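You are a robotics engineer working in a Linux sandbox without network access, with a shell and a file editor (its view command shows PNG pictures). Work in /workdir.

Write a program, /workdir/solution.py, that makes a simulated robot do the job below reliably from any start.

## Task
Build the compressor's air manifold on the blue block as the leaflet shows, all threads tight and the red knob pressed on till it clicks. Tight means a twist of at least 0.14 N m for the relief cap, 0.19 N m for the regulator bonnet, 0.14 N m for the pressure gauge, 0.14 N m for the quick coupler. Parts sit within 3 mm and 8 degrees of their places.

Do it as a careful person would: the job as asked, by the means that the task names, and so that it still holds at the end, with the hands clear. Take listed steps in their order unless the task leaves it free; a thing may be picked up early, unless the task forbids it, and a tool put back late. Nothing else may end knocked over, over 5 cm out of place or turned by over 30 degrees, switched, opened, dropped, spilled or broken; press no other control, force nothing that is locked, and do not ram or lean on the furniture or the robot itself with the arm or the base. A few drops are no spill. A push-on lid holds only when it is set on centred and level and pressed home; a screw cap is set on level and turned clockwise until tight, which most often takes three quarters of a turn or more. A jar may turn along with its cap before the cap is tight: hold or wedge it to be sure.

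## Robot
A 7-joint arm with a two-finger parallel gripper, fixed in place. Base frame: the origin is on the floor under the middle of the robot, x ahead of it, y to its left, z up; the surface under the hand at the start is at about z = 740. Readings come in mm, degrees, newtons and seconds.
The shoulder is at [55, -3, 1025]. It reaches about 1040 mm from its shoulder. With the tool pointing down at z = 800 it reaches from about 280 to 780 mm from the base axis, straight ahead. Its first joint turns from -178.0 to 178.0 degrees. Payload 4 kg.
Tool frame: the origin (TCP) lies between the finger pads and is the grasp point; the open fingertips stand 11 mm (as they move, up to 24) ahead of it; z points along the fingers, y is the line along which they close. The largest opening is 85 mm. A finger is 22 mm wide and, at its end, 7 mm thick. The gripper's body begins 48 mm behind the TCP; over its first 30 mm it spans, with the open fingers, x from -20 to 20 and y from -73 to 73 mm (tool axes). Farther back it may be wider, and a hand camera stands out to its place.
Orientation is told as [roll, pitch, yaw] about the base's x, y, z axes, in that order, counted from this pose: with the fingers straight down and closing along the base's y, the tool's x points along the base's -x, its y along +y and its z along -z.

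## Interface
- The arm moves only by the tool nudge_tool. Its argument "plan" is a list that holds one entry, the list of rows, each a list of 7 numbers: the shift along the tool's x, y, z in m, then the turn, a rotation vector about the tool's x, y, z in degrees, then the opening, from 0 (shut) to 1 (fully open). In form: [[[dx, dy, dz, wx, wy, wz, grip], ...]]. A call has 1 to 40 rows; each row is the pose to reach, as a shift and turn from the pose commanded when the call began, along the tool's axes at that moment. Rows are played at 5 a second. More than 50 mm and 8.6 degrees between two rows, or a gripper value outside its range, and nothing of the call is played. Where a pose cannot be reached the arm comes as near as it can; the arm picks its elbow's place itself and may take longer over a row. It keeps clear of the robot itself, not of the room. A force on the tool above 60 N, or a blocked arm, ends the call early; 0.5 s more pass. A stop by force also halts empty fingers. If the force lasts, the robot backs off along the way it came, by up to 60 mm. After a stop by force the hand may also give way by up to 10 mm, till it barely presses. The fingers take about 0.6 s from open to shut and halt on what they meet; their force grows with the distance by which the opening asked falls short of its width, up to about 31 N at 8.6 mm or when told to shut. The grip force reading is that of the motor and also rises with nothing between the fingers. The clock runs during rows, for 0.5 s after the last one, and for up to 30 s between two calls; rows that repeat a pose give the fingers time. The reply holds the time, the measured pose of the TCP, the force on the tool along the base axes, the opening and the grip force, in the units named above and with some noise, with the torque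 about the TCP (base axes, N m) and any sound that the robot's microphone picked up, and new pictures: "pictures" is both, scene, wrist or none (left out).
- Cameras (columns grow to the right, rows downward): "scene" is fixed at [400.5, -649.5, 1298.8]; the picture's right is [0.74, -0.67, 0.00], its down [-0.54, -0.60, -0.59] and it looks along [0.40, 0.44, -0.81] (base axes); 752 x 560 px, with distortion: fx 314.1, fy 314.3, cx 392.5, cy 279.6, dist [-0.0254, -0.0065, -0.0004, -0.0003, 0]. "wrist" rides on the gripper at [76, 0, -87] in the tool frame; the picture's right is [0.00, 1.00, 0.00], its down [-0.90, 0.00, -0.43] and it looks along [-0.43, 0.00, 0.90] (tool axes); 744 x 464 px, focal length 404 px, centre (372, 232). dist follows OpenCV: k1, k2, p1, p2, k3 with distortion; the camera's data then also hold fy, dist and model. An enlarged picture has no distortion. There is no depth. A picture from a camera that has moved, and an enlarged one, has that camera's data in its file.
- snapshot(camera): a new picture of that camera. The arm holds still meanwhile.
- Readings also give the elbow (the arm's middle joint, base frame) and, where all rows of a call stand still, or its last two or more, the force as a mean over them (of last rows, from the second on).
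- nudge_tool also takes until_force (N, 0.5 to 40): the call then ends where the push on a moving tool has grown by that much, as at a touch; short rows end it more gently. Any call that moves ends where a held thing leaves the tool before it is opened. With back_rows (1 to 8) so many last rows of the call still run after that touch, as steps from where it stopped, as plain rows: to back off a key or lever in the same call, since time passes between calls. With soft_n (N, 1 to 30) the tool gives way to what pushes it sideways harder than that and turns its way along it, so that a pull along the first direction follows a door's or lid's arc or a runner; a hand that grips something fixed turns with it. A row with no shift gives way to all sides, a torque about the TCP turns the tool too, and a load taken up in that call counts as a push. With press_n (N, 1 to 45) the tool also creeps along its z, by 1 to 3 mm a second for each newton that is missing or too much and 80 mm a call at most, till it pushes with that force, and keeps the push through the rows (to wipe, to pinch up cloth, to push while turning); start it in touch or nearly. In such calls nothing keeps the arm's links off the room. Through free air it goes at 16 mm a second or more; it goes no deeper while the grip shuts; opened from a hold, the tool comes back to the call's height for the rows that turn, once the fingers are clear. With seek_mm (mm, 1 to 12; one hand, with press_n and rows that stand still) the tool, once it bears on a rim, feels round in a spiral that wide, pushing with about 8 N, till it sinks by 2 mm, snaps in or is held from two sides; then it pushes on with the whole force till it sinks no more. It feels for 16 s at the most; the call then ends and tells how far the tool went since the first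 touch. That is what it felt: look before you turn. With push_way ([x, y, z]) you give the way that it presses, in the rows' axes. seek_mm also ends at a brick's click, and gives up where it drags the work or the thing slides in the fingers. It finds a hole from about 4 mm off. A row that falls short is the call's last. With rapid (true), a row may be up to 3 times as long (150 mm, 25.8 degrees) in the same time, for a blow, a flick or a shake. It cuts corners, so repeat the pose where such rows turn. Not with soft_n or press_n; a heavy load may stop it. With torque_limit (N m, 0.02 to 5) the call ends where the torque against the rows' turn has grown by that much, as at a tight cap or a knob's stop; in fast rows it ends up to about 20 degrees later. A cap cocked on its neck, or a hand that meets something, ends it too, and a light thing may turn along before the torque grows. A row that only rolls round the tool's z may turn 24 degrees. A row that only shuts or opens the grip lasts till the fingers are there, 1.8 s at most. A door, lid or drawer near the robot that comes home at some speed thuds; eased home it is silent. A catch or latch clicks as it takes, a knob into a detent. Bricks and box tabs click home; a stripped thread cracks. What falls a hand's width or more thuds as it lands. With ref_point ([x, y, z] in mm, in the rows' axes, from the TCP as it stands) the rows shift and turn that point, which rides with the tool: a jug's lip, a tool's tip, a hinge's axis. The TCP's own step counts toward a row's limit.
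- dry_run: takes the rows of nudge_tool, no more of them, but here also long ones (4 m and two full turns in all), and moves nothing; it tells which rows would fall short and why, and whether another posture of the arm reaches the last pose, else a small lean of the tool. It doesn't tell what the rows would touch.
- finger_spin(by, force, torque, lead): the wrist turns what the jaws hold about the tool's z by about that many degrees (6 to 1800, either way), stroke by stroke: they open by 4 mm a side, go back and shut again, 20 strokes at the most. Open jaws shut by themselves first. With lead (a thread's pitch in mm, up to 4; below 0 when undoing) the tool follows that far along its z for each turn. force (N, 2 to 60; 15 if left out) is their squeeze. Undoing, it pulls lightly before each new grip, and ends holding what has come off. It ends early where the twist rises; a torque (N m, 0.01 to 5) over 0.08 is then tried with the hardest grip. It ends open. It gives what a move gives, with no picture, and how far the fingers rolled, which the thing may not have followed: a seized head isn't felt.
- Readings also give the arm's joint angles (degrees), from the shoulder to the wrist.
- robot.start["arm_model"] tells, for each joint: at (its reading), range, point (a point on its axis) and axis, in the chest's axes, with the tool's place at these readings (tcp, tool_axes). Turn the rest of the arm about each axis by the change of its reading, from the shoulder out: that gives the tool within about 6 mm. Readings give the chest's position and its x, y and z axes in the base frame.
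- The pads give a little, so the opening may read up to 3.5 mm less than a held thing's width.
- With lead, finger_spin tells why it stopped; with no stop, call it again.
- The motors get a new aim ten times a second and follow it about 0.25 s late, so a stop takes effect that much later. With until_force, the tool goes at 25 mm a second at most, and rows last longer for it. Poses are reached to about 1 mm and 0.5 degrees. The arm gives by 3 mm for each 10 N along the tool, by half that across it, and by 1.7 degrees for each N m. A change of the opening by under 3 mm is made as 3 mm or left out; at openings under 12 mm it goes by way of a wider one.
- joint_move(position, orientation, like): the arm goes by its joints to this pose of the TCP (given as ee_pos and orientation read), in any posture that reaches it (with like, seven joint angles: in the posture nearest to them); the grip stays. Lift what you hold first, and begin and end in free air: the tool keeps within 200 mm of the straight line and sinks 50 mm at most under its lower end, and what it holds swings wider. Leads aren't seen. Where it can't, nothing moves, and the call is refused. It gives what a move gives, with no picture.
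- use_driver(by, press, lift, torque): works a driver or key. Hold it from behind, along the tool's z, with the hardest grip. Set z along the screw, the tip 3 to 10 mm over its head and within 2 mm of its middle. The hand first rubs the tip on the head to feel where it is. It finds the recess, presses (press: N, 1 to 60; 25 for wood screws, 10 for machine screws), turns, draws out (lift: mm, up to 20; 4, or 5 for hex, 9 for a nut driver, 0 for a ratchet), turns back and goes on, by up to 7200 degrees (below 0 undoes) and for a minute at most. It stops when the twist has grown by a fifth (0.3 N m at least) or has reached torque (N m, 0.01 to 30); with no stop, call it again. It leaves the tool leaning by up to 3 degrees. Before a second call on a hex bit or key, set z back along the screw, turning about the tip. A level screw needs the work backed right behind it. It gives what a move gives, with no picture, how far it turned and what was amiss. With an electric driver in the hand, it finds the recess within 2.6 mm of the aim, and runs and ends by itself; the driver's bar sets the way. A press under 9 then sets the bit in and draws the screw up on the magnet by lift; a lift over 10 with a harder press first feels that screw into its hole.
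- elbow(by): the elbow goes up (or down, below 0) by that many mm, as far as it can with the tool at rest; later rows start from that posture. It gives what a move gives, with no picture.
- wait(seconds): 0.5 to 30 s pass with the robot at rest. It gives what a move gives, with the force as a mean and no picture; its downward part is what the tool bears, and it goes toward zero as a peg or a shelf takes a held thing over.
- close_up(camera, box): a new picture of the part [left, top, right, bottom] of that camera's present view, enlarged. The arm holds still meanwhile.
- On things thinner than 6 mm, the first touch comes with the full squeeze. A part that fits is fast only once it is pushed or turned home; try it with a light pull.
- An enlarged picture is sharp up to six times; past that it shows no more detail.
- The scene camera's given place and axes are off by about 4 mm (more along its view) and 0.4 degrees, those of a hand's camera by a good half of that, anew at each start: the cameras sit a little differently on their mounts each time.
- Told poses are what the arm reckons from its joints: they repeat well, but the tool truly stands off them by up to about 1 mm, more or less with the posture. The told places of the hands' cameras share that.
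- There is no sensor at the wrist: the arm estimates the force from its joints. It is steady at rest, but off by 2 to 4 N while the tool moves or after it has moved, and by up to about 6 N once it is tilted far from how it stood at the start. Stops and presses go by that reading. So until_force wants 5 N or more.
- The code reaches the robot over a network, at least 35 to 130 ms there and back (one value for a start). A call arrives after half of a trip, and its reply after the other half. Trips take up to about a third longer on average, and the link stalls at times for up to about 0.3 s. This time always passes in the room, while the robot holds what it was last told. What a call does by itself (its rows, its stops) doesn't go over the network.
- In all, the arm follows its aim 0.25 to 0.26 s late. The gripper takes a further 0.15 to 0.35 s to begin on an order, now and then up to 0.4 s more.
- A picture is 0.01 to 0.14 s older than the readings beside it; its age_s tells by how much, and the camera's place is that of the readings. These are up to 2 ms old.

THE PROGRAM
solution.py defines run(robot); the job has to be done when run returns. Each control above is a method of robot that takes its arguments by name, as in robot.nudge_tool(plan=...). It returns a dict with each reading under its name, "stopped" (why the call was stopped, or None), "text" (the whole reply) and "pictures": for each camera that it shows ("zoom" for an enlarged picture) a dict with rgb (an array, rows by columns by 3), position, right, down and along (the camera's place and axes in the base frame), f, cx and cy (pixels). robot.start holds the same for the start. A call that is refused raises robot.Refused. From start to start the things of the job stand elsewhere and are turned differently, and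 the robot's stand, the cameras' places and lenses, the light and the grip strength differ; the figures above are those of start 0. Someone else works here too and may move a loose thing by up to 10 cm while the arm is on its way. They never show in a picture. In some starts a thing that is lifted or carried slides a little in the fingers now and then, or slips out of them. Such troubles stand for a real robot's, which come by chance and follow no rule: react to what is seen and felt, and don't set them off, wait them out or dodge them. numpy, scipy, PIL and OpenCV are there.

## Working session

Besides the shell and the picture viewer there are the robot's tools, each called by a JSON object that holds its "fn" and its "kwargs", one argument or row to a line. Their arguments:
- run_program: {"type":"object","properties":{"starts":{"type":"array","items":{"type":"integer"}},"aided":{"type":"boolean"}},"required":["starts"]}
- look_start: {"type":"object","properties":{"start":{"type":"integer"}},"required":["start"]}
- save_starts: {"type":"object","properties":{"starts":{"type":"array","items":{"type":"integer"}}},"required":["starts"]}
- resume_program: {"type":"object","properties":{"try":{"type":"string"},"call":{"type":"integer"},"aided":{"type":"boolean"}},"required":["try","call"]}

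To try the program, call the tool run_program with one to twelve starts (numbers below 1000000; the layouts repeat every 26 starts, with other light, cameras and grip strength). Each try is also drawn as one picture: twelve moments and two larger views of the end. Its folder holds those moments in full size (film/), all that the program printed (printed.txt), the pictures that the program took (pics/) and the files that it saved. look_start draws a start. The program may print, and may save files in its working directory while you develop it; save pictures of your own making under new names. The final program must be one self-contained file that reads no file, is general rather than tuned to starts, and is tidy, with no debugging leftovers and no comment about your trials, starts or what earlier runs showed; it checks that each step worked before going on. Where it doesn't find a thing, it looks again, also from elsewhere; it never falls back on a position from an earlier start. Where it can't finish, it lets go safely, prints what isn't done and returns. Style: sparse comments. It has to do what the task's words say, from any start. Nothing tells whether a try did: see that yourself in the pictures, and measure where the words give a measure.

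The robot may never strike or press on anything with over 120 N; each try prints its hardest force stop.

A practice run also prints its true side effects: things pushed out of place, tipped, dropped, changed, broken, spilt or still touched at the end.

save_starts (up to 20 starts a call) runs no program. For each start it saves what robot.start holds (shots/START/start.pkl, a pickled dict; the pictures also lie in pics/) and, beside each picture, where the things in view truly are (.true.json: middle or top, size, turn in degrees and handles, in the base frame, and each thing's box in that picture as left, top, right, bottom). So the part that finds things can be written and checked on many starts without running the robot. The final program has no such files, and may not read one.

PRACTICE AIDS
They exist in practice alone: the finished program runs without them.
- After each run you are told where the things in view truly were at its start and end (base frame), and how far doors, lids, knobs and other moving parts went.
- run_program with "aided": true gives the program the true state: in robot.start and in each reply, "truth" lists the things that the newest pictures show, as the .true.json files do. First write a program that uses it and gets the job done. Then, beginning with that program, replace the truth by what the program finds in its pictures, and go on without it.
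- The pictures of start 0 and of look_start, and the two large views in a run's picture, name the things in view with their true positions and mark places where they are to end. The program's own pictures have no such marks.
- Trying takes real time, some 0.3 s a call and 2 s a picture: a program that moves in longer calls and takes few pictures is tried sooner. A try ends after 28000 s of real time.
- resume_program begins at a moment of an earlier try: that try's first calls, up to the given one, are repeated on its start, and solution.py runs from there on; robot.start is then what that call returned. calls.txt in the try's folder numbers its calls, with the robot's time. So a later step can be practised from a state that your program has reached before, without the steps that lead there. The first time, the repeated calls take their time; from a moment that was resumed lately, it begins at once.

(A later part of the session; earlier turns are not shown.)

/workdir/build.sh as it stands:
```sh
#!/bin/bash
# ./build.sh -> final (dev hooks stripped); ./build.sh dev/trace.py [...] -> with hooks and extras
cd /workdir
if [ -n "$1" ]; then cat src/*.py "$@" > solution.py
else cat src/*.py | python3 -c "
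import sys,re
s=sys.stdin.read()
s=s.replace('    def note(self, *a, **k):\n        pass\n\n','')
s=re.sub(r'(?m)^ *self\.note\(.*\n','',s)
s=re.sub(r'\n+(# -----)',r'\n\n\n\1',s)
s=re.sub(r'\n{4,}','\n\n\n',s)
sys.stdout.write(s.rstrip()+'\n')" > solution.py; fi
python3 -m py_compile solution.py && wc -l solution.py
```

```bash
cd /workdir && cut -c1-230 runs/042_start23/log.txt | head -50
```

```text
 703.3 #5   sight [-0.44 -0.24 -0.  ] 0.85
 716.4 #12   sight [ 0.07  0.18 -0.  ] 0.91
 729.2 #19   sight [-0.09 -0.29  0.  ] 0.85
 742.3 #27   sight [-0.03  0.08 -0.  ] 0.93
 742.3 #28 on_port valve pin [0.47 0.94 1.38 0.97 0.93 1.37 1.46 0.95 1.43 8.57 0.49 0.76] [([764.0, 795.0], 0)]
 742.3 #28 ===== valve pin
 745.9 #31 on_port valve pin [ 0.59  0.92  1.2   1.32  0.92  1.18  2.08  0.92  1.22 11.14  0.57  0.84] [([764.0, 795.0], 0)]
 745.9 #31 ===== regulator piston
 749.3 #34   recognise regulator piston 1.67 0.88
 749.3 #35 inspect regulator piston tb [-0.8 -1.2 -0.7] tilt 0/0 moved [ 0.4 -0.5  0. ]
 755.3 #40   hover share 0.64 agree 0.97 [-0.36  0.12  0.  ] tb [-0.4 -1.3 -0.7] tilt 0/0
 766.3 #48 pick regulator piston cost 1.53 lean 0 slant 0 w 36.1 gap 35.5 grip 28.8 J [ -6.  45. -11.  90.  10.  46.  51.]
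 771.2 #53   sight [-0.37 -0.06 -0.  ] 0.9
 771.2 #54   held  [-0.   -0.57  0.03] 1.3 tb [-0.6 -1.  -0.7] tilt 0/0 gap 35.5
 782.4 #61 insert regulator piston shift [0. 0.] off [ 0.84  0.03 -0.03] foot -0.03 [1.  0.3 2.5]
 785.1 #64 on_port regulator piston [-1.28  0.77  1.35 -0.66  0.75  1.32  6.63  0.28  0.71  7.96  0.27  0.67] [([782.0, 814.0], 0)]
 790.9 #67 end cpu 3.45
```

```bash
cd /workdir && ./build.sh && python3 dev/lint.py; awk 'length>140' solution.py | wc -l; grep -n "#" solution.py | grep -v "# ---" | cut -c1-170; cp -r src src_043; cp solution.py final_043.py
```

```text
2013 solution.py
attrs never read set()
long []
['# Lengths are in mm, angles in degrees, forces in N, torques in N m.', "# Ports: place along the block, height and radius of the mouth's edge.", '# The sides show too and shift the outline toward the camera.', "# The fixture, measured from the middle of the block's top: spans of boxes, then feet, heights and radii of studs.", "# How well each colour in the picture (columns) bears out a material (rows); the first row is for a part's surroundings.", '# What each colour counts as where it is striped: the wire, or what shows between the coils.', "# The small spring's coils give edges that fit an upright outline however it lies.", '# A lying part that is only pressed on rolls out from under the fingers unless it goes lengthwise.', '# With its top toward the middle of the bench, a part leaves the hand most room to stand it up.', '# Only a tall part shows enough of itself to tell a shift along the pads from one down them.', '# A part that was last seen over its port may have dropped onto it.', '# Unless this part turns up elsewhere, it may still hide the one under it.']
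0
11:# Lengths are in mm, angles in degrees, forces in N, torques in N m.
22:# Ports: place along the block, height and radius of the mouth's edge.
346:        # The sides show too and shift the outline toward the camera.
586:# The fixture, measured from the middle of the block's top: spans of boxes, then feet, heights and radii of studs.
730:# How well each colour in the picture (columns) bears out a material (rows); the first row is for a part's surroundings.
738:# What each colour counts as where it is striped: the wire, or what shows between the coils.
855:        # The small spring's coils give edges that fit an upright outline however it lies.
1186:    # A lying part that is only pressed on rolls out from under the fingers unless it goes lengthwise.
1516:            # With its top toward the middle of the bench, a part leaves the hand most room to stand it up.
1584:        # Only a tall part shows enough of itself to tell a shift along the pads from one down them.
1935:            # A part that was last seen over its port may have dropped onto it.
1957:            # Unless this part turns up elsewhere, it may still hide the one under it.
```

{"fn": "run_program", "kwargs": {
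  "starts": [137,138,139,140,141,142,143,144,145,146,147,148]
}}

```text
start 137: the program ran to its end; ended at 1517 s after 914 calls; force stops 0; side effects: none; picture: runs/043_start137/film.png
truly, at the start (base frame, mm): relief poppet middle [543.0, -116.0, 753.0], turned -132.0 degrees; small spring middle [714.0, 97.0, 776.0], turned -180.0 degrees; valve pin middle [656.0, 169.0, 755.0], turned 180.0 degrees; regulator piston middle [453.0, -110.0, 756.0], turned -16.0 degrees; large spring middle [729.0, -49.0, 780.0], turned -169.0 degrees; relief cap middle [860.0, 67.0, 753.0], turned -123.0 degrees; regulator bonnet middle [741.0, -198.0, 763.0], turned 70.0 degrees; regulator knob middle [664.0, -409.0, 752.0], turned -55.0 degrees; pressure gauge middle [711.0, -140.0, 760.0], turned 45.0 degrees; quick coupler middle [684.0, -546.0, 752.0], turned 25.0 degrees; quick coupler middle [651.0, -222.0, 752.0], turned -105.0 degrees
truly, at the end (base frame, mm): relief cap middle [605.0, -58.0, 804.0], turned -27.0 degrees; regulator bonnet middle [605.0, -124.0, 816.0], turned -14.0 degrees; regulator knob middle [605.0, -124.0, 855.0], turned 9.0 degrees; pressure gauge middle [605.0, -200.0, 787.0], turned -55.0 degrees; quick coupler middle [605.0, -310.0, 791.0], turned -80.0 degrees; quick coupler middle [605.0, -260.0, 791.0], turned -37.0 degrees

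start 138: the program ran to its end; ended at 1554 s after 944 calls; force stops 0; side effects: none; picture: runs/043_start138/film.png
truly, at the start (base frame, mm): relief poppet middle [534.0, -128.0, 753.0], turned -85.0 degrees; small spring middle [720.0, 144.0, 776.0], turned 153.0 degrees; valve pin middle [768.0, 11.0, 755.0], turned -154.0 degrees; regulator piston middle [612.0, 252.0, 756.0], turned 51.0 degrees; large spring middle [718.0, 14.0, 780.0], turned -179.0 degrees; relief cap middle [559.0, 34.0, 753.0], turned 4.0 degrees; regulator bonnet middle [731.0, -135.0, 763.0], turned -20.0 degrees; regulator knob middle [793.0, -369.0, 752.0], turned -87.0 degrees; pressure gauge middle [692.0, -498.0, 760.0], turned 21.0 degrees; quick coupler middle [559.0, -72.0, 752.0], turned 88.0 degrees; quick coupler middle [678.0, -275.0, 752.0], turned -111.0 degrees
truly, at the end (base frame, mm): relief cap middle [605.0, -8.0, 804.0], turned -12.0 degrees; regulator bonnet middle [605.0, -74.0, 816.0], turned -25.0 degrees; regulator knob middle [605.0, -74.0, 855.0], turned -46.0 degrees; pressure gauge middle [605.0, -150.0, 787.0], turned 16.0 degrees; quick coupler middle [605.0, -210.0, 791.0], turned -113.0 degrees; quick coupler middle [605.0, -260.0, 791.0], turned -60.0 degrees

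start 139: the program ran to its end; ended at 1504 s after 917 calls; force stops 0; side effects: none; picture: runs/043_start139/film.png
truly, at the start (base frame, mm): relief poppet middle [654.0, 40.0, 753.0], turned 167.0 degrees; small spring middle [732.0, 202.0, 776.0], turned -176.0 degrees; valve pin middle [717.0, -28.0, 755.0], turned -153.0 degrees; regulator piston middle [559.0, 204.0, 756.0], turned 108.0 degrees; large spring middle [725.0, 95.0, 780.0], turned -169.0 degrees; relief cap middle [675.0, 240.0, 753.0], turned -56.0 degrees; regulator bonnet middle [520.0, -253.0, 763.0], turned -171.0 degrees; regulator knob middle [762.0, -90.0, 752.0], turned -63.0 degrees; pressure gauge middle [659.0, -405.0, 760.0], turned 126.0 degrees; quick coupler middle [775.0, -311.0, 753.0], turned 31.0 degrees; quick coupler middle [599.0, -397.0, 752.0], turned -83.0 degrees; long slat middle [525.0, -545.0, 751.0], turned -90.0 degrees; long slat middle [581.0, -545.0, 751.0], turned -90.0 degrees
truly, at the end (base frame, mm): relief cap middle [605.0, 92.0, 804.0], turned -33.0 degrees; regulator bonnet middle [605.0, 26.0, 816.0], turned -117.0 degrees; regulator knob middle [605.0, 26.0, 855.0], turned -62.0 degrees; pressure gauge middle [605.0, -50.0, 787.0], turned 106.0 degrees; quick coupler middle [605.0, -160.0, 791.0], turned -151.0 degrees; quick coupler middle [605.0, -110.0, 791.0], turned -27.0 degrees

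start 140: the program ran to its end; ended at 1573 s after 945 calls; force stops 0; side effects: none; picture: runs/043_start140/film.png
truly, at the start (base frame, mm): relief poppet middle [653.0, -214.0, 753.0], turned 162.0 degrees; small spring middle [735.0, 14.0, 776.0], turned 176.0 degrees; valve pin middle [788.0, 71.0, 755.0], turned 119.0 degrees; regulator piston middle [757.0, -194.0, 756.0], turned 36.0 degrees; large spring middle [725.0, -110.0, 780.0], turned 172.0 degrees; relief cap middle [532.0, -73.0, 753.0], turned -94.0 degrees; regulator bonnet middle [487.0, -546.0, 763.0], turned 22.0 degrees; regulator knob middle [639.0, -482.0, 752.0], turned -60.0 degrees; pressure gauge middle [681.0, -265.0, 760.0], turned 97.0 degrees; quick coupler middle [612.0, -414.0, 752.0], turned 25.0 degrees; quick coupler middle [557.0, -382.0, 752.0], turned 64.0 degrees
truly, at the end (base frame, mm): relief cap middle [605.0, -108.0, 804.0], turned -91.0 degrees; regulator bonnet middle [605.0, -174.0, 816.0], turned -105.0 degrees; regulator knob middle [605.0, -174.0, 855.0], turned 15.0 degrees; pressure gauge middle [605.0, -250.0, 787.0], turned 22.0 degrees; quick coupler middle [605.0, -360.0, 791.0], turned -126.0 degrees; quick coupler middle [605.0, -310.0, 791.0], turned -123.0 degrees

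start 141: the program ran to its end; ended at 1643 s after 1001 calls; force stops 0; side effects: none; picture: runs/043_start141/film.png
truly, at the start (base frame, mm): relief poppet middle [797.0, 361.0, 753.0], turned 138.0 degrees; small spring middle [728.0, 267.0, 776.0], turned 157.0 degrees; valve pin middle [714.0, 63.0, 755.0], turned -39.0 degrees; regulator piston middle [505.0, 30.0, 756.0], turned 92.0 degrees; large spring middle [725.0, 170.0, 780.0], turned 180.0 degrees; relief cap middle [666.0, 380.0, 753.0], turned -174.0 degrees; regulator bonnet middle [845.0, -236.0, 763.0], turned -47.0 degrees; regulator knob middle [607.0, -179.0, 752.0], turned -9.0 degrees; pressure gauge middle [627.0, -227.0, 760.0], turned -12.0 degrees; quick coupler middle [768.0, -99.0, 752.0], turned 123.0 degrees; quick coupler middle [563.0, -60.0, 754.0], turned -95.0 degrees; long slat middle [525.0, -445.0, 751.0], turned -90.0 degrees; long slat middle [581.0, -445.0, 751.0], turned -90.0 degrees; long slat middle [637.0, -445.0, 751.0], turned -90.0 degrees; beech dowel middle [770.0, -370.0, 811.0], turned -180.0 degrees; beech dowel middle [770.0, -410.0, 811.0], turned -180.0 degrees
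truly, at the end (base frame, mm): relief cap middle [605.0, 192.0, 804.0], turned -7.0 degrees; regulator bonnet middle [605.0, 126.0, 816.0], turned -78.0 degrees; regulator knob middle [605.0, 126.0, 855.0], turned -9.0 degrees; pressure gauge middle [605.0, 50.0, 787.0], turned -18.0 degrees; quick coupler middle [605.0, -60.0, 791.0], turned -55.0 degrees; quick coupler middle [605.0, -10.0, 791.0], turned -137.0 degrees

start 142: the program ran to its end; ended at 1653 s after 1011 calls; force stops 0; side effects: none; picture: runs/043_start142/film.png
truly, at the start (base frame, mm): relief poppet middle [795.0, 115.0, 746.0], turned 95.0 degrees; small spring middle [727.0, 216.0, 776.0], turned -170.0 degrees; valve pin middle [542.0, -26.0, 755.0], turned -101.0 degrees; regulator piston middle [661.0, 5.0, 756.0], turned -116.0 degrees; large spring middle [725.0, 70.0, 780.0], turned 180.0 degrees; relief cap middle [429.0, 235.0, 753.0], turned 169.0 degrees; regulator bonnet middle [745.0, -73.0, 763.0], turned -152.0 degrees; regulator knob middle [460.0, -138.0, 752.0], turned -75.0 degrees; pressure gauge middle [671.0, -196.0, 760.0], turned 54.0 degrees; quick coupler middle [811.0, -326.0, 752.0], turned 165.0 degrees; quick coupler middle [635.0, -334.0, 752.0], turned 102.0 degrees
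truly, at the end (base frame, mm): relief cap middle [605.0, 92.0, 804.0], turned 3.0 degrees; regulator bonnet middle [605.0, 26.0, 816.0], turned -138.0 degrees; regulator knob middle [605.0, 26.0, 855.0], turned -75.0 degrees; pressure gauge middle [605.0, -50.0, 787.0], turned -1.0 degrees; quick coupler middle [605.0, -160.0, 791.0], turned -93.0 degrees; quick coupler middle [605.0, -110.0, 791.0], turned -94.0 degrees

start 143: the program ran to its end; ended at 1519 s after 927 calls; force stops 0; side effects: none; picture: runs/043_start143/film.png
truly, at the start (base frame, mm): relief poppet middle [686.0, -10.0, 753.0], turned 20.0 degrees; small spring middle [715.0, 100.0, 776.0], turned -178.0 degrees; valve pin middle [447.0, 147.0, 755.0], turned 84.0 degrees; regulator piston middle [538.0, 152.0, 756.0], turned -164.0 degrees; large spring middle [735.0, -8.0, 780.0], turned 180.0 degrees; relief cap middle [648.0, 203.0, 753.0], turned 75.0 degrees; regulator bonnet middle [613.0, -444.0, 763.0], turned -91.0 degrees; regulator knob middle [509.0, -236.0, 752.0], turned 163.0 degrees; pressure gauge middle [542.0, -2.0, 760.0], turned -47.0 degrees; quick coupler middle [616.0, -313.0, 752.0], turned 98.0 degrees; quick coupler middle [584.0, -536.0, 752.0], turned -73.0 degrees
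truly, at the end (base frame, mm): relief cap middle [605.0, -8.0, 804.0], turned -115.0 degrees; regulator bonnet middle [605.0, -74.0, 816.0], turned -121.0 degrees; regulator knob middle [605.0, -74.0, 855.0], turned 164.0 degrees; pressure gauge middle [605.0, -150.0, 787.0], turned -82.0 degrees; quick coupler middle [605.0, -210.0, 791.0], turned -128.0 degrees; quick coupler middle [605.0, -260.0, 791.0], turned 170.0 degrees

start 144: the program ran to its end; ended at 1487 s after 923 calls; force stops 0; side effects: none; picture: runs/043_start144/film.png
truly, at the start (base frame, mm): relief poppet middle [530.0, 153.0, 753.0], turned 81.0 degrees; small spring middle [733.0, 289.0, 776.0], turned -162.0 degrees; valve pin middle [493.0, 345.0, 755.0], turned -90.0 degrees; regulator piston middle [681.0, 89.0, 756.0], turned -53.0 degrees; large spring middle [726.0, 187.0, 780.0], turned -174.0 degrees; relief cap middle [649.0, 469.0, 753.0], turned 61.0 degrees; regulator bonnet middle [473.0, -101.0, 763.0], turned 75.0 degrees; regulator knob middle [844.0, -216.0, 752.0], turned 152.0 degrees; pressure gauge middle [721.0, 86.0, 761.0], turned -180.0 degrees; quick coupler middle [681.0, 130.0, 752.0], turned -27.0 degrees; quick coupler middle [536.0, -113.0, 752.0], turned -84.0 degrees
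truly, at the end (base frame, mm): relief cap middle [605.0, 192.0, 804.0], turned -78.0 degrees; regulator bonnet middle [605.0, 126.0, 816.0], turned -6.0 degrees; regulator knob middle [605.0, 126.0, 855.0], turned 95.0 degrees; pressure gauge middle [605.0, 50.0, 787.0], turned -106.0 degrees; quick coupler middle [605.0, -60.0, 791.0], turned 95.0 degrees; quick coupler middle [605.0, -10.0, 791.0], turned -19.0 degrees

start 145: the program ran to its end; ended at 1518 s after 956 calls; force stops 0; side effects: none; picture: runs/043_start145/film.png
truly, at the start (base frame, mm): relief poppet middle [700.0, -65.0, 753.0], turned -179.0 degrees; small spring middle [721.0, 167.0, 776.0], turned 155.0 degrees; valve pin middle [771.0, 287.0, 755.0], turned 61.0 degrees; regulator piston middle [705.0, 328.0, 756.0], turned -87.0 degrees; large spring middle [733.0, 114.0, 780.0], turned -178.0 degrees; relief cap middle [551.0, 97.0, 753.0], turned -115.0 degrees; regulator bonnet middle [675.0, -185.0, 763.0], turned -83.0 degrees; regulator knob middle [780.0, -224.0, 752.0], turned 149.0 degrees; pressure gauge middle [555.0, -267.0, 760.0], turned -89.0 degrees; quick coupler middle [755.0, -99.0, 752.0], turned -18.0 degrees; quick coupler middle [691.0, -361.0, 752.0], turned -8.0 degrees
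truly, at the end (base frame, mm): relief cap middle [605.0, 92.0, 804.0], turned -11.0 degrees; regulator bonnet middle [605.0, 26.0, 816.0], turned -17.0 degrees; regulator knob middle [605.0, 26.0, 855.0], turned 76.0 degrees; pressure gauge middle [605.0, -50.0, 787.0], turned -65.0 degrees; quick coupler middle [605.0, -110.0, 791.0], turned -118.0 degrees; quick coupler middle [605.0, -160.0, 791.0], turned -150.0 degrees

start 146: the program ran to its end; ended at 1381 s after 852 calls; force stops 0; side effects: none; picture: runs/043_start146/film.png
truly, at the start (base frame, mm): relief poppet middle [653.0, 171.0, 753.0], turned -15.0 degrees; small spring middle [729.0, 59.0, 776.0], turned -172.0 degrees; valve pin middle [603.0, 228.0, 755.0], turned 58.0 degrees; regulator piston middle [673.0, -75.0, 756.0], turned -163.0 degrees; large spring middle [725.0, -80.0, 780.0], turned 180.0 degrees; relief cap middle [614.0, 19.0, 753.0], turned -117.0 degrees; regulator bonnet middle [471.0, -409.0, 763.0], turned -156.0 degrees; regulator knob middle [738.0, -165.0, 752.0], turned 31.0 degrees; pressure gauge middle [559.0, -558.0, 760.0], turned -164.0 degrees; quick coupler middle [730.0, -527.0, 752.0], turned -63.0 degrees; quick coupler middle [555.0, -176.0, 752.0], turned 71.0 degrees
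truly, at the end (base frame, mm): relief cap middle [605.0, -58.0, 804.0], turned -131.0 degrees; regulator bonnet middle [605.0, -124.0, 816.0], turned -97.0 degrees; regulator knob middle [605.0, -124.0, 855.0], turned 30.0 degrees; pressure gauge middle [605.0, -200.0, 787.0], turned -159.0 degrees; quick coupler middle [605.0, -310.0, 791.0], turned 80.0 degrees; quick coupler middle [605.0, -260.0, 791.0], turned -38.0 degrees

start 147: the program ran to its end; ended at 1488 s after 917 calls; force stops 0; side effects: none; picture: runs/043_start147/film.png
truly, at the start (base frame, mm): relief poppet middle [765.0, -24.0, 753.0], turned -24.0 degrees; small spring middle [716.0, 168.0, 776.0], turned -161.0 degrees; valve pin middle [474.0, 20.0, 755.0], turned 36.0 degrees; regulator piston middle [683.0, 288.0, 756.0], turned -133.0 degrees; large spring middle [719.0, 65.0, 780.0], turned 179.0 degrees; relief cap middle [533.0, -40.0, 753.0], turned 11.0 degrees; regulator bonnet middle [724.0, -462.0, 763.0], turned -17.0 degrees; regulator knob middle [663.0, -308.0, 752.0], turned -133.0 degrees; pressure gauge middle [662.0, -18.0, 760.0], turned -139.0 degrees; quick coupler middle [564.0, -442.0, 752.0], turned -154.0 degrees; quick coupler middle [541.0, -163.0, 753.0], turned 80.0 degrees
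truly, at the end (base frame, mm): relief cap middle [605.0, 42.0, 804.0], turned -100.0 degrees; regulator bonnet middle [605.0, -24.0, 816.0], turned -81.0 degrees; regulator knob middle [605.0, -24.0, 855.0], turned -133.0 degrees; pressure gauge middle [605.0, -100.0, 787.0], turned -176.0 degrees; quick coupler middle [605.0, -210.0, 791.0], turned -64.0 degrees; quick coupler middle [605.0, -160.0, 791.0], turned -43.0 degrees

start 148: the program ran to its end; ended at 1598 s after 954 calls; force stops 0; side effects: none; picture: runs/043_start148/film.png
truly, at the start (base frame, mm): relief poppet middle [660.0, 43.0, 753.0], turned -26.0 degrees; small spring middle [736.0, 138.0, 776.0], turned 179.0 degrees; valve pin middle [681.0, -172.0, 755.0], turned 170.0 degrees; regulator piston middle [794.0, 167.0, 756.0], turned -130.0 degrees; large spring middle [725.0, -30.0, 780.0], turned 180.0 degrees; relief cap middle [472.0, 22.0, 753.0], turned 48.0 degrees; regulator bonnet middle [548.0, -96.0, 762.0], turned 44.0 degrees; regulator knob middle [557.0, -368.0, 752.0], turned 42.0 degrees; pressure gauge middle [601.0, -486.0, 760.0], turned 61.0 degrees; quick coupler middle [559.0, -169.0, 752.0], turned -14.0 degrees; quick coupler middle [748.0, -488.0, 752.0], turned -166.0 degrees
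truly, at the end (base frame, mm): relief cap middle [605.0, -8.0, 804.0], turned -21.0 degrees; regulator bonnet middle [605.0, -74.0, 816.0], turned -103.0 degrees; regulator knob middle [605.0, -74.0, 855.0], turned 43.0 degrees; pressure gauge middle [605.0, -150.0, 787.0], turned 30.0 degrees; quick coupler middle [605.0, -210.0, 791.0], turned -126.0 degrees; quick coupler middle [605.0, -260.0, 791.0], turned -59.0 degrees
```

```bash
cd /workdir && cmp solution.py final_043.py && for s in $(seq 137 148); do d=runs/043_start$s; echo $s printed:$(wc -c < $d/printed.txt) $(awk '{print $4}' $d/calls.txt | sort | uniq -c | tr '\n' ' ' | tr -s ' '); done; ls runs/043_start141/film | head -20; ls runs/043_start141/pics | wc -l; head -3 runs/043_start141/calls.txt
```

```text
137 printed:0 85 close_up 13 elbow 787 nudge_tool 29 snapshot
138 printed:0 88 close_up 11 elbow 815 nudge_tool 30 snapshot
139 printed:0 84 close_up 14 elbow 1 joint_move 788 nudge_tool 28 snapshot
140 printed:0 84 close_up 13 elbow 820 nudge_tool 28 snapshot
141 printed:0 97 close_up 11 elbow 862 nudge_tool 31 snapshot
142 printed:0 96 close_up 15 elbow 1 joint_move 867 nudge_tool 32 snapshot
143 printed:0 87 close_up 13 elbow 1 joint_move 795 nudge_tool 31 snapshot
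144 printed:0 90 close_up 11 elbow 1 joint_move 790 nudge_tool 31 snapshot
145 printed:0 92 close_up 9 elbow 823 nudge_tool 32 snapshot
146 printed:0 77 close_up 9 elbow 739 nudge_tool 27 snapshot
147 printed:0 84 close_up 11 elbow 793 nudge_tool 29 snapshot
148 printed:0 89 close_up 13 elbow 810 nudge_tool 42 snapshot
00_0s.png
01_76s.png
02_123s.png
03_172s.png
04_268s.png
05_367s.png
06_573s.png
07_790s.png
08_974s.png
09_1139s.png
10_1406s.png
11_1643s.png
260
1 0.1 s snapshot
2 1.7 s nudge_tool
3 2.9 s elbow
```

View /workdir/runs/043_start141/film.png

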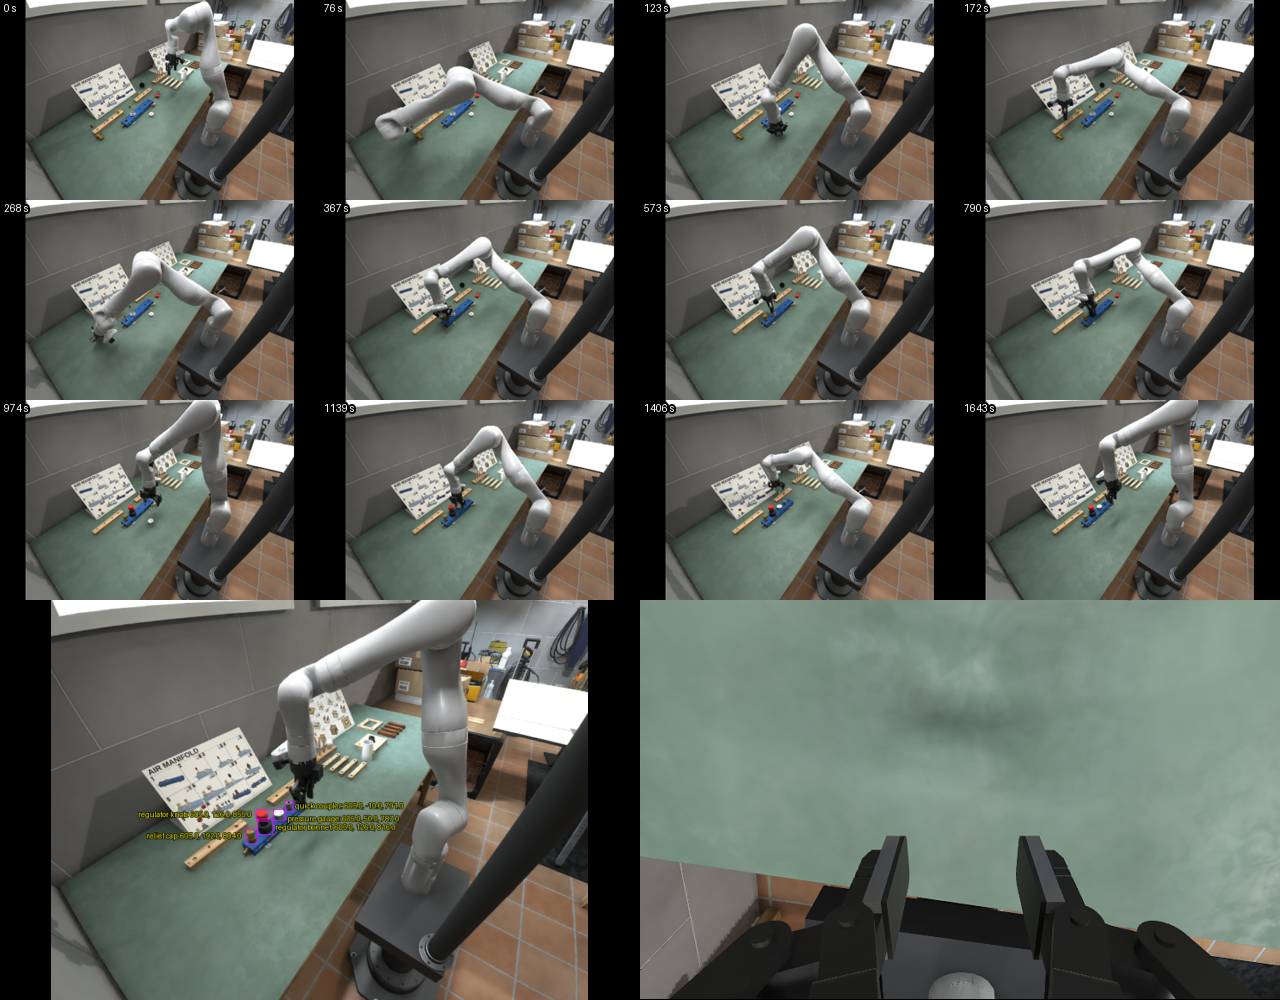

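```bash
cd /workdir && d=runs/043_start148; grep -n "snapshot" $d/calls.txt | awk '{printf "%s@%s ",$1,$2}' | sed 's/[0-9]*://g'; echo; ls $d/pics | grep png | tr '\n' ' ' | cut -c1-2500; cat dev/mont.py
```

```text
1@0.1 6@10.0 8@12.1 10@14.0 12@16.0 14@18.1 16@19.9 18@21.9 20@23.7 32@77.1 65@121.6 98@166.4 128@210.0 209@366.0 225@401.9 255@440.5 280@476.7 316@522.8 349@566.6 379@617.5 382@622.6 384@625.3 386@630.8 388@634.1 390@636.9 392@640.4 394@644.0 396@647.3 398@650.6 401@655.7 403@663.3 405@666.2 410@678.0 438@722.1 524@873.6 562@929.6 589@969.9 700@1163.1 729@1205.3 814@1359.6 845@1407.6 874@1449.3 
000_scene.png 000_wrist.png 001_wrist.png 007_wrist.png 009_wrist.png 012_wrist.png 014_wrist.png 016_wrist.png 019_wrist.png 021_wrist.png 023_wrist.png 026_zoom.png 028_zoom.png 031_zoom.png 033_zoom.png 037_zoom.png 038_wrist.png 044_zoom.png 060_zoom.png 061_zoom.png 071_zoom.png 075_zoom.png 077_zoom.png 078_wrist.png 084_zoom.png 099_zoom.png 100_zoom.png 112_zoom.png 116_zoom.png 117_wrist.png 123_zoom.png 135_zoom.png 148_zoom.png 150_zoom.png 151_wrist.png 157_zoom.png 168_zoom.png 169_zoom.png 239_zoom.png 241_zoom.png 242_wrist.png 259_zoom.png 260_wrist.png 265_zoom.png 277_zoom.png 278_zoom.png 287_zoom.png 290_zoom.png 291_wrist.png 294_zoom.png 305_zoom.png 317_zoom.png 318_wrist.png 323_zoom.png 337_zoom.png 338_zoom.png 351_zoom.png 354_zoom.png 355_wrist.png 361_zoom.png 373_zoom.png 374_zoom.png 384_zoom.png 387_zoom.png 389_zoom.png 390_wrist.png 396_zoom.png 408_zoom.png 418_zoom.png 421_zoom.png 422_wrist.png 425_wrist.png 427_wrist.png 429_wrist.png 431_wrist.png 433_wrist.png 435_wrist.png 437_wrist.png 439_wrist.png 442_wrist.png 445_wrist.png 447_wrist.png 449_wrist.png 451_zoom.png 453_zoom.png 454_wrist.png 461_zoom.png 471_zoom.png 483_zoom.png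 484_wrist.png 489_zoom.png 503_zoom.png 504_zoom.png 572_zoom.png 573_wrist.png 578_zoom.png 592_zoom.png 593_zoom.png 611_zoom.png 612_wrist.png 617_zoom.png 628_zoom.png 639_zoom.png 640_wrist.png 645_zoom.png 660_zoom.png 661_zoom.png 751_zoom.png 754_zoom.png 755_wrist.png 760_zoom.png 770_zoom.png 781_zoom.png 783_zoom.png 784_wrist.png 789_zoom.png 804_zoom.png 805_zoom.png 870_zoom.png 871_wrist.png 878_zoom.png 889_zoom.png 900_zoom.png 902_zoom.png 903_wrist.png 908_zoom.png 918_zoom.png 930_zoom.png 932_zoom.png 933_wrist.png 938_zoom.png 951_zoom.png 952_zoom.png 
import sys,glob
from PIL import Image
out,cols,scale=sys.argv[1],int(sys.argv[2]),float(sys.argv[3])
fs=sys.argv[4:]
ims=[Image.open(f).convert('RGB') for f in fs]
ims=[m.resize((int(m.width*scale),int(m.height*scale)),Image.LANCZOS) for m in ims]
W=max(m.width for m in ims);H=max(m.height for m in ims)
o=Image.new('RGB',(cols*W,((len(ims)+cols-1)//cols)*H))
for i,m in enumerate(ims): o.paste(m,((i%cols)*W,(i//cols)*H))
o.save(out)
```

```bash
cd /workdir/runs/043_start148/pics && python3 /workdir/dev/mont.py /tmp/a.png 4 0.45 389_zoom.png 390_wrist.png 396_zoom.png 408_zoom.png 418_zoom.png 421_zoom.png 422_wrist.png 425_wrist.png 427_wrist.png 447_wrist.png 449_wrist.png 451_zoom.png 453_zoom.png 454_wrist.png 461_zoom.png 471_zoom.png 483_zoom.png 489_zoom.png 503_zoom.png 504_zoom.png
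```

```text
(no output)
```

View /tmp/a.png

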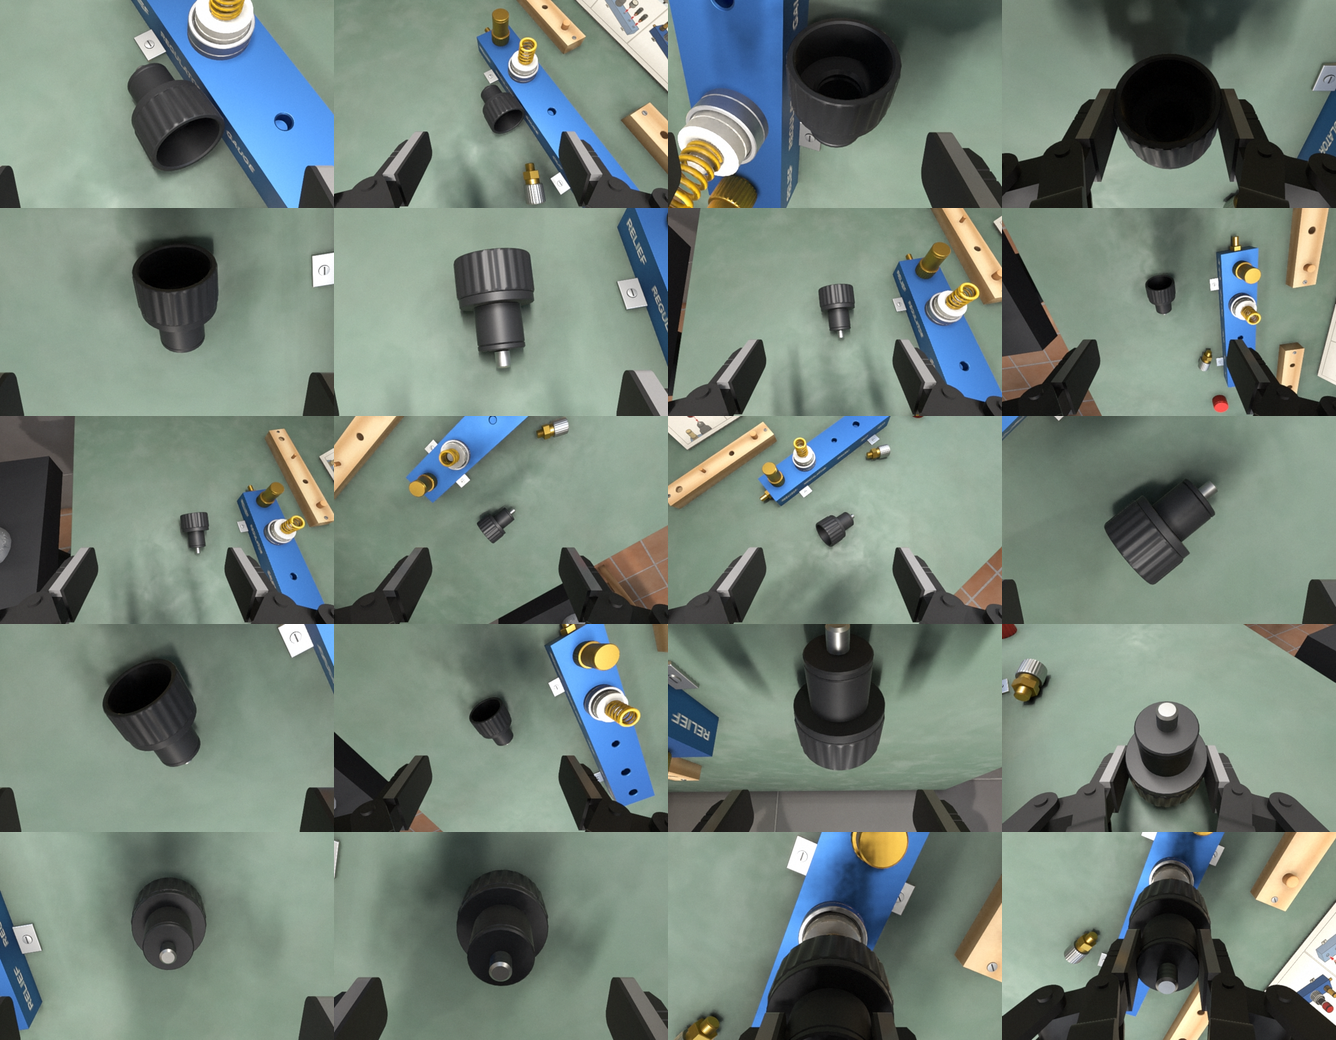

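{"fn": "run_program", "kwargs": {
  "starts": [149,150,151,152,153,154,155,156,157,158,159,160]
}}

```text
start 149: the program ran to its end; ended at 1438 s after 907 calls; force stops 0; side effects: none; picture: runs/044_start149/film.png
truly, at the start (base frame, mm): relief poppet middle [616.0, 257.0, 753.0], turned 47.0 degrees; small spring middle [737.0, 317.0, 776.0], turned 174.0 degrees; valve pin middle [686.0, 312.0, 755.0], turned 52.0 degrees; regulator piston middle [654.0, 408.0, 756.0], turned 44.0 degrees; large spring middle [723.0, 194.0, 780.0], turned -173.0 degrees; relief cap middle [545.0, 375.0, 753.0], turned -85.0 degrees; regulator bonnet middle [645.0, -194.0, 763.0], turned 21.0 degrees; regulator knob middle [446.0, -56.0, 752.0], turned -49.0 degrees; pressure gauge middle [749.0, -276.0, 760.0], turned 12.0 degrees; quick coupler middle [755.0, 85.0, 752.0], turned 62.0 degrees; quick coupler middle [720.0, 34.0, 752.0], turned 62.0 degrees
truly, at the end (base frame, mm): relief cap middle [605.0, 192.0, 804.0], turned 51.0 degrees; regulator bonnet middle [605.0, 126.0, 816.0], turned -108.0 degrees; regulator knob middle [605.0, 126.0, 855.0], turned -51.0 degrees; pressure gauge middle [605.0, 50.0, 787.0], turned -16.0 degrees; quick coupler middle [605.0, -60.0, 791.0], turned -111.0 degrees; quick coupler middle [605.0, -10.0, 791.0], turned -105.0 degrees

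start 150: the program ran to its end; ended at 1481 s after 905 calls; force stops 0; side effects: none; picture: runs/044_start150/film.png
truly, at the start (base frame, mm): relief poppet middle [545.0, 117.0, 753.0], turned -155.0 degrees; small spring middle [727.0, 277.0, 776.0], turned -169.0 degrees; valve pin middle [533.0, 202.0, 755.0], turned 173.0 degrees; regulator piston middle [557.0, 49.0, 756.0], turned -10.0 degrees; large spring middle [718.0, 186.0, 780.0], turned 178.0 degrees; relief cap middle [768.0, 329.0, 753.0], turned -1.0 degrees; regulator bonnet middle [500.0, -27.0, 763.0], turned 83.0 degrees; regulator knob middle [472.0, -165.0, 752.0], turned -172.0 degrees; pressure gauge middle [743.0, 82.0, 760.0], turned -62.0 degrees; quick coupler middle [705.0, 21.0, 752.0], turned 98.0 degrees; quick coupler middle [656.0, -100.0, 752.0], turned 0.0 degrees; beech dowel middle [770.0, -370.0, 811.0], turned 180.0 degrees; long slat middle [525.0, -445.0, 751.0], turned -90.0 degrees; long slat middle [581.0, -445.0, 751.0], turned -90.0 degrees; long slat middle [637.0, -445.0, 751.0], turned -90.0 degrees; long slat middle [693.0, -445.0, 751.0], turned -90.0 degrees
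truly, at the end (base frame, mm): relief cap middle [605.0, 192.0, 804.0], turned -177.0 degrees; regulator bonnet middle [605.0, 126.0, 816.0], turned 33.0 degrees; regulator knob middle [605.0, 126.0, 855.0], turned -175.0 degrees; pressure gauge middle [605.0, 50.0, 787.0], turned -132.0 degrees; quick coupler middle [605.0, -10.0, 791.0], turned -107.0 degrees; quick coupler middle [605.0, -60.0, 791.0], turned -28.0 degrees

start 151: the program ran to its end; ended at 1425 s after 873 calls; force stops 0; side effects: none; picture: runs/044_start151/film.png
truly, at the start (base frame, mm): relief poppet middle [549.0, 125.0, 753.0], turned -118.0 degrees; small spring middle [730.0, 19.0, 776.0], turned -164.0 degrees; valve pin middle [746.0, 175.0, 755.0], turned -41.0 degrees; regulator piston middle [564.0, 62.0, 756.0], turned 66.0 degrees; large spring middle [733.0, -58.0, 780.0], turned 176.0 degrees; relief cap middle [633.0, 270.0, 753.0], turned 52.0 degrees; regulator bonnet middle [397.0, -472.0, 763.0], turned -153.0 degrees; regulator knob middle [555.0, -178.0, 752.0], turned 119.0 degrees; pressure gauge middle [661.0, -250.0, 760.0], turned 101.0 degrees; quick coupler middle [722.0, -179.0, 752.0], turned -69.0 degrees; quick coupler middle [755.0, -491.0, 752.0], turned -148.0 degrees
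truly, at the end (base frame, mm): relief cap middle [605.0, -58.0, 804.0], turned -120.0 degrees; regulator bonnet middle [605.0, -124.0, 816.0], turned -109.0 degrees; regulator knob middle [605.0, -124.0, 855.0], turned 117.0 degrees; pressure gauge middle [605.0, -200.0, 787.0], turned 71.0 degrees; quick coupler middle [605.0, -260.0, 791.0], turned 100.0 degrees; quick coupler middle [605.0, -310.0, 791.0], turned -25.0 degrees

start 152: the program ran to its end; ended at 1490 s after 887 calls; force stops 0; side effects: none; picture: runs/044_start152/film.png
truly, at the start (base frame, mm): relief poppet middle [679.0, 134.0, 753.0], turned -167.0 degrees; small spring middle [739.0, 49.0, 776.0], turned -180.0 degrees; valve pin middle [571.0, 39.0, 755.0], turned 26.0 degrees; regulator piston middle [562.0, 113.0, 756.0], turned 102.0 degrees; large spring middle [726.0, -41.0, 780.0], turned -171.0 degrees; relief cap middle [840.0, 112.0, 753.0], turned -54.0 degrees; regulator bonnet middle [528.0, -479.0, 763.0], turned -131.0 degrees; regulator knob middle [737.0, -205.0, 752.0], turned -177.0 degrees; pressure gauge middle [671.0, -244.0, 760.0], turned 65.0 degrees; quick coupler middle [548.0, -327.0, 752.0], turned -146.0 degrees; quick coupler middle [559.0, -554.0, 752.0], turned 153.0 degrees
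truly, at the end (base frame, mm): relief cap middle [605.0, -58.0, 804.0], turned -93.0 degrees; regulator bonnet middle [605.0, -124.0, 816.0], turned -107.0 degrees; regulator knob middle [605.0, -124.0, 855.0], turned -177.0 degrees; pressure gauge middle [605.0, -200.0, 787.0], turned 55.0 degrees; quick coupler middle [605.0, -260.0, 791.0], turned -103.0 degrees; quick coupler middle [605.0, -310.0, 791.0], turned -107.0 degrees

start 153: the program ran to its end; ended at 1514 s after 949 calls; force stops 0; side effects: none; picture: runs/044_start153/film.png
truly, at the start (base frame, mm): relief poppet middle [629.0, 178.0, 753.0], turned -101.0 degrees; small spring middle [766.0, 275.0, 776.0], turned -162.0 degrees; valve pin middle [591.0, 69.0, 755.0], turned -168.0 degrees; regulator piston middle [577.0, 7.0, 756.0], turned -44.0 degrees; large spring middle [769.0, 180.0, 780.0], turned 171.0 degrees; relief cap middle [700.0, 150.0, 753.0], turned -93.0 degrees; regulator bonnet middle [690.0, -174.0, 763.0], turned 25.0 degrees; regulator knob middle [527.0, -110.0, 752.0], turned 82.0 degrees; pressure gauge middle [710.0, 3.0, 760.0], turned 57.0 degrees; quick coupler middle [695.0, -333.0, 752.0], turned 154.0 degrees; quick coupler middle [648.0, -267.0, 752.0], turned -106.0 degrees
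truly, at the end (base frame, mm): relief cap middle [655.0, 142.0, 804.0], turned -24.0 degrees; regulator bonnet middle [655.0, 76.0, 816.0], turned -73.0 degrees; regulator knob middle [655.0, 76.0, 855.0], turned 81.0 degrees; pressure gauge middle [655.0, 0.0, 787.0], turned 9.0 degrees; quick coupler middle [655.0, -110.0, 791.0], turned -53.0 degrees; quick coupler middle [655.0, -60.0, 791.0], turned 86.0 degrees

start 154: the program ran to its end; ended at 1460 s after 899 calls; force stops 0; side effects: none; picture: runs/044_start154/film.png
truly, at the start (base frame, mm): valve pin middle [650.0, -160.0, 755.0], turned 95.0 degrees; regulator piston middle [513.0, -133.0, 756.0], turned -17.0 degrees; large spring middle [725.0, -35.0, 780.0], turned 170.0 degrees; relief cap middle [773.0, -97.0, 753.0], turned 47.0 degrees; regulator bonnet middle [545.0, -246.0, 763.0], turned 56.0 degrees; regulator knob middle [578.0, -504.0, 752.0], turned -21.0 degrees; pressure gauge middle [538.0, -375.0, 760.0], turned -146.0 degrees; quick coupler middle [713.0, -527.0, 752.0], turned 64.0 degrees; quick coupler middle [641.0, -575.0, 752.0], turned -170.0 degrees
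truly, at the end (base frame, mm): relief cap middle [605.0, -58.0, 804.0], turned -100.0 degrees; regulator bonnet middle [605.0, -124.0, 816.0], turned -95.0 degrees; regulator knob middle [605.0, -124.0, 855.0], turned -77.0 degrees; pressure gauge middle [605.0, -200.0, 787.0], turned -97.0 degrees; quick coupler middle [605.0, -260.0, 791.0], turned -160.0 degrees; quick coupler middle [605.0, -310.0, 791.0], turned -99.0 degrees

start 155: the program ran to its end; ended at 1461 s after 909 calls; force stops 0; side effects: none; picture: runs/044_start155/film.png
truly, at the start (base frame, mm): relief poppet middle [532.0, 114.0, 753.0], turned -77.0 degrees; small spring middle [717.0, 72.0, 776.0], turned 177.0 degrees; valve pin middle [611.0, 92.0, 755.0], turned -27.0 degrees; regulator piston middle [729.0, -164.0, 756.0], turned -168.0 degrees; large spring middle [725.0, -6.0, 780.0], turned -179.0 degrees; relief cap middle [470.0, 165.0, 753.0], turned 104.0 degrees; regulator bonnet middle [631.0, -415.0, 763.0], turned 123.0 degrees; regulator knob middle [834.0, -422.0, 752.0], turned -12.0 degrees; pressure gauge middle [661.0, -200.0, 760.0], turned -30.0 degrees; quick coupler middle [682.0, -101.0, 752.0], turned -176.0 degrees; quick coupler middle [622.0, -525.0, 752.0], turned 29.0 degrees
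truly, at the end (base frame, mm): relief cap middle [605.0, -8.0, 804.0], turned -7.0 degrees; regulator bonnet middle [605.0, -74.0, 816.0], turned -13.0 degrees; regulator knob middle [605.0, -74.0, 855.0], turned -67.0 degrees; pressure gauge middle [605.0, -150.0, 787.0], turned -67.0 degrees; quick coupler middle [605.0, -210.0, 791.0], turned -53.0 degrees; quick coupler middle [605.0, -260.0, 791.0], turned -53.0 degrees

start 156: the program ran to its end; ended at 1679 s after 1031 calls; force stops 0; side effects: none; picture: runs/044_start156/film.png
truly, at the start (base frame, mm): relief poppet middle [521.0, -45.0, 746.0], turned -92.0 degrees; small spring middle [719.0, 103.0, 776.0], turned -160.0 degrees; valve pin middle [861.0, 155.0, 755.0], turned -132.0 degrees; regulator piston middle [789.0, 153.0, 756.0], turned -33.0 degrees; large spring middle [725.0, 1.0, 780.0], turned 176.0 degrees; relief cap middle [591.0, 87.0, 753.0], turned -44.0 degrees; regulator bonnet middle [734.0, -137.0, 763.0], turned -162.0 degrees; regulator knob middle [654.0, -145.0, 752.0], turned 52.0 degrees; pressure gauge middle [596.0, -336.0, 760.0], turned 133.0 degrees; quick coupler middle [687.0, -451.0, 752.0], turned -28.0 degrees; quick coupler middle [537.0, -471.0, 752.0], turned 113.0 degrees
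truly, at the end (base frame, mm): relief cap middle [605.0, -8.0, 804.0], turned -92.0 degrees; regulator bonnet middle [605.0, -74.0, 816.0], turned 122.0 degrees; regulator knob middle [605.0, -74.0, 855.0], turned 52.0 degrees; pressure gauge middle [605.0, -150.0, 787.0], turned 161.0 degrees; quick coupler middle [605.0, -260.0, 791.0], turned 81.0 degrees; quick coupler middle [605.0, -210.0, 791.0], turned -94.0 degrees

start 157: the program ran to its end; ended at 1313 s after 820 calls; force stops 0; side effects: none; picture: runs/044_start157/film.png
truly, at the start (base frame, mm): relief poppet middle [335.0, -593.0, 753.0], turned 25.0 degrees; small spring middle [532.0, -473.0, 776.0], turned 136.0 degrees; valve pin middle [391.0, -547.0, 755.0], turned 103.0 degrees; regulator piston middle [259.0, -486.0, 756.0], turned -6.0 degrees; large spring middle [512.0, -523.0, 780.0], turned 136.0 degrees; relief cap middle [624.0, -336.0, 753.0], turned -179.0 degrees; regulator bonnet middle [31.0, -673.0, 763.0], turned 144.0 degrees; regulator knob middle [127.0, -758.0, 752.0], turned 13.0 degrees; pressure gauge middle [195.0, -584.0, 760.0], turned 30.0 degrees; quick coupler middle [243.0, -695.0, 753.0], turned -104.0 degrees; quick coupler middle [452.0, -609.0, 752.0], turned 1.0 degrees
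truly, at the end (base frame, mm): relief cap middle [422.0, -433.0, 804.0], turned 66.0 degrees; regulator bonnet middle [375.0, -480.0, 816.0], turned -151.0 degrees; regulator knob middle [375.0, -480.0, 855.0], turned -33.0 degrees; pressure gauge middle [322.0, -534.0, 787.0], turned 6.0 degrees; quick coupler middle [279.0, -576.0, 791.0], turned 46.0 degrees; quick coupler middle [244.0, -612.0, 791.0], turned 63.0 degrees

start 158: the program ran to its end; ended at 1464 s after 925 calls; force stops 0; side effects: none; picture: runs/044_start158/film.png
truly, at the start (base frame, mm): relief poppet middle [738.0, 330.0, 753.0], turned 46.0 degrees; small spring middle [736.0, 205.0, 776.0], turned -176.0 degrees; valve pin middle [654.0, -90.0, 755.0], turned -160.0 degrees; regulator piston middle [458.0, 111.0, 756.0], turned -15.0 degrees; large spring middle [729.0, 94.0, 780.0], turned 178.0 degrees; relief cap middle [623.0, 280.0, 753.0], turned 115.0 degrees; regulator bonnet middle [539.0, -367.0, 763.0], turned -142.0 degrees; regulator knob middle [649.0, -417.0, 752.0], turned -148.0 degrees; pressure gauge middle [652.0, 178.0, 760.0], turned 14.0 degrees; quick coupler middle [542.0, -219.0, 752.0], turned -29.0 degrees; quick coupler middle [683.0, -16.0, 752.0], turned -151.0 degrees; manifold leaflet middle [869.0, -91.0, 873.0], turned -91.0 degrees
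truly, at the end (base frame, mm): relief cap middle [605.0, 92.0, 804.0], turned -4.0 degrees; regulator bonnet middle [605.0, 26.0, 816.0], turned -115.0 degrees; regulator knob middle [605.0, 26.0, 855.0], turned 165.0 degrees; pressure gauge middle [605.0, -50.0, 787.0], turned 28.0 degrees; quick coupler middle [605.0, -110.0, 791.0], turned -95.0 degrees; quick coupler middle [605.0, -160.0, 791.0], turned -123.0 degrees

start 159: the program ran to its end; ended at 1617 s after 968 calls; force stops 0; side effects: none; picture: runs/044_start159/film.png
truly, at the start (base frame, mm): relief poppet middle [677.0, -259.0, 753.0], turned -143.0 degrees; small spring middle [727.0, 6.0, 776.0], turned -157.0 degrees; valve pin middle [639.0, -24.0, 755.0], turned -178.0 degrees; regulator piston middle [566.0, 104.0, 756.0], turned 72.0 degrees; large spring middle [725.0, -130.0, 780.0], turned 180.0 degrees; relief cap middle [780.0, 103.0, 753.0], turned 79.0 degrees; regulator bonnet middle [744.0, -277.0, 763.0], turned -79.0 degrees; regulator knob middle [726.0, -561.0, 752.0], turned 121.0 degrees; pressure gauge middle [617.0, -448.0, 760.0], turned 87.0 degrees; quick coupler middle [688.0, -407.0, 752.0], turned -91.0 degrees; quick coupler middle [541.0, -526.0, 752.0], turned 165.0 degrees
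truly, at the end (base frame, mm): relief cap middle [605.0, -108.0, 804.0], turned -79.0 degrees; regulator bonnet middle [605.0, -174.0, 816.0], turned -87.0 degrees; regulator knob middle [605.0, -174.0, 855.0], turned 92.0 degrees; pressure gauge middle [605.0, -250.0, 787.0], turned 153.0 degrees; quick coupler middle [605.0, -310.0, 791.0], turned -110.0 degrees; quick coupler middle [605.0, -360.0, 791.0], turned -116.0 degrees

start 160: the program ran to its end; ended at 1710 s after 1093 calls; force stops 0; side effects: none; picture: runs/044_start160/film.png
truly, at the start (base frame, mm): relief poppet middle [794.0, 69.0, 746.0], turned 147.0 degrees; small spring middle [735.0, 118.0, 776.0], turned -170.0 degrees; valve pin middle [669.0, 207.0, 755.0], turned -64.0 degrees; regulator piston middle [489.0, 193.0, 756.0], turned 92.0 degrees; large spring middle [725.0, 23.0, 780.0], turned -160.0 degrees; relief cap middle [664.0, 10.0, 753.0], turned -14.0 degrees; regulator bonnet middle [539.0, -436.0, 763.0], turned 59.0 degrees; regulator knob middle [823.0, -460.0, 752.0], turned -83.0 degrees; pressure gauge middle [784.0, -213.0, 761.0], turned -69.0 degrees; quick coupler middle [764.0, -145.0, 753.0], turned 18.0 degrees; quick coupler middle [600.0, -474.0, 752.0], turned 131.0 degrees
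truly, at the end (base frame, mm): relief cap middle [605.0, -8.0, 804.0], turned -105.0 degrees; regulator bonnet middle [605.0, -74.0, 816.0], turned -27.0 degrees; regulator knob middle [605.0, -74.0, 855.0], turned -153.0 degrees; pressure gauge middle [605.0, -150.0, 787.0], turned -122.0 degrees; quick coupler middle [605.0, -210.0, 791.0], turned -157.0 degrees; quick coupler middle [605.0, -260.0, 791.0], turned -118.0 degrees
```

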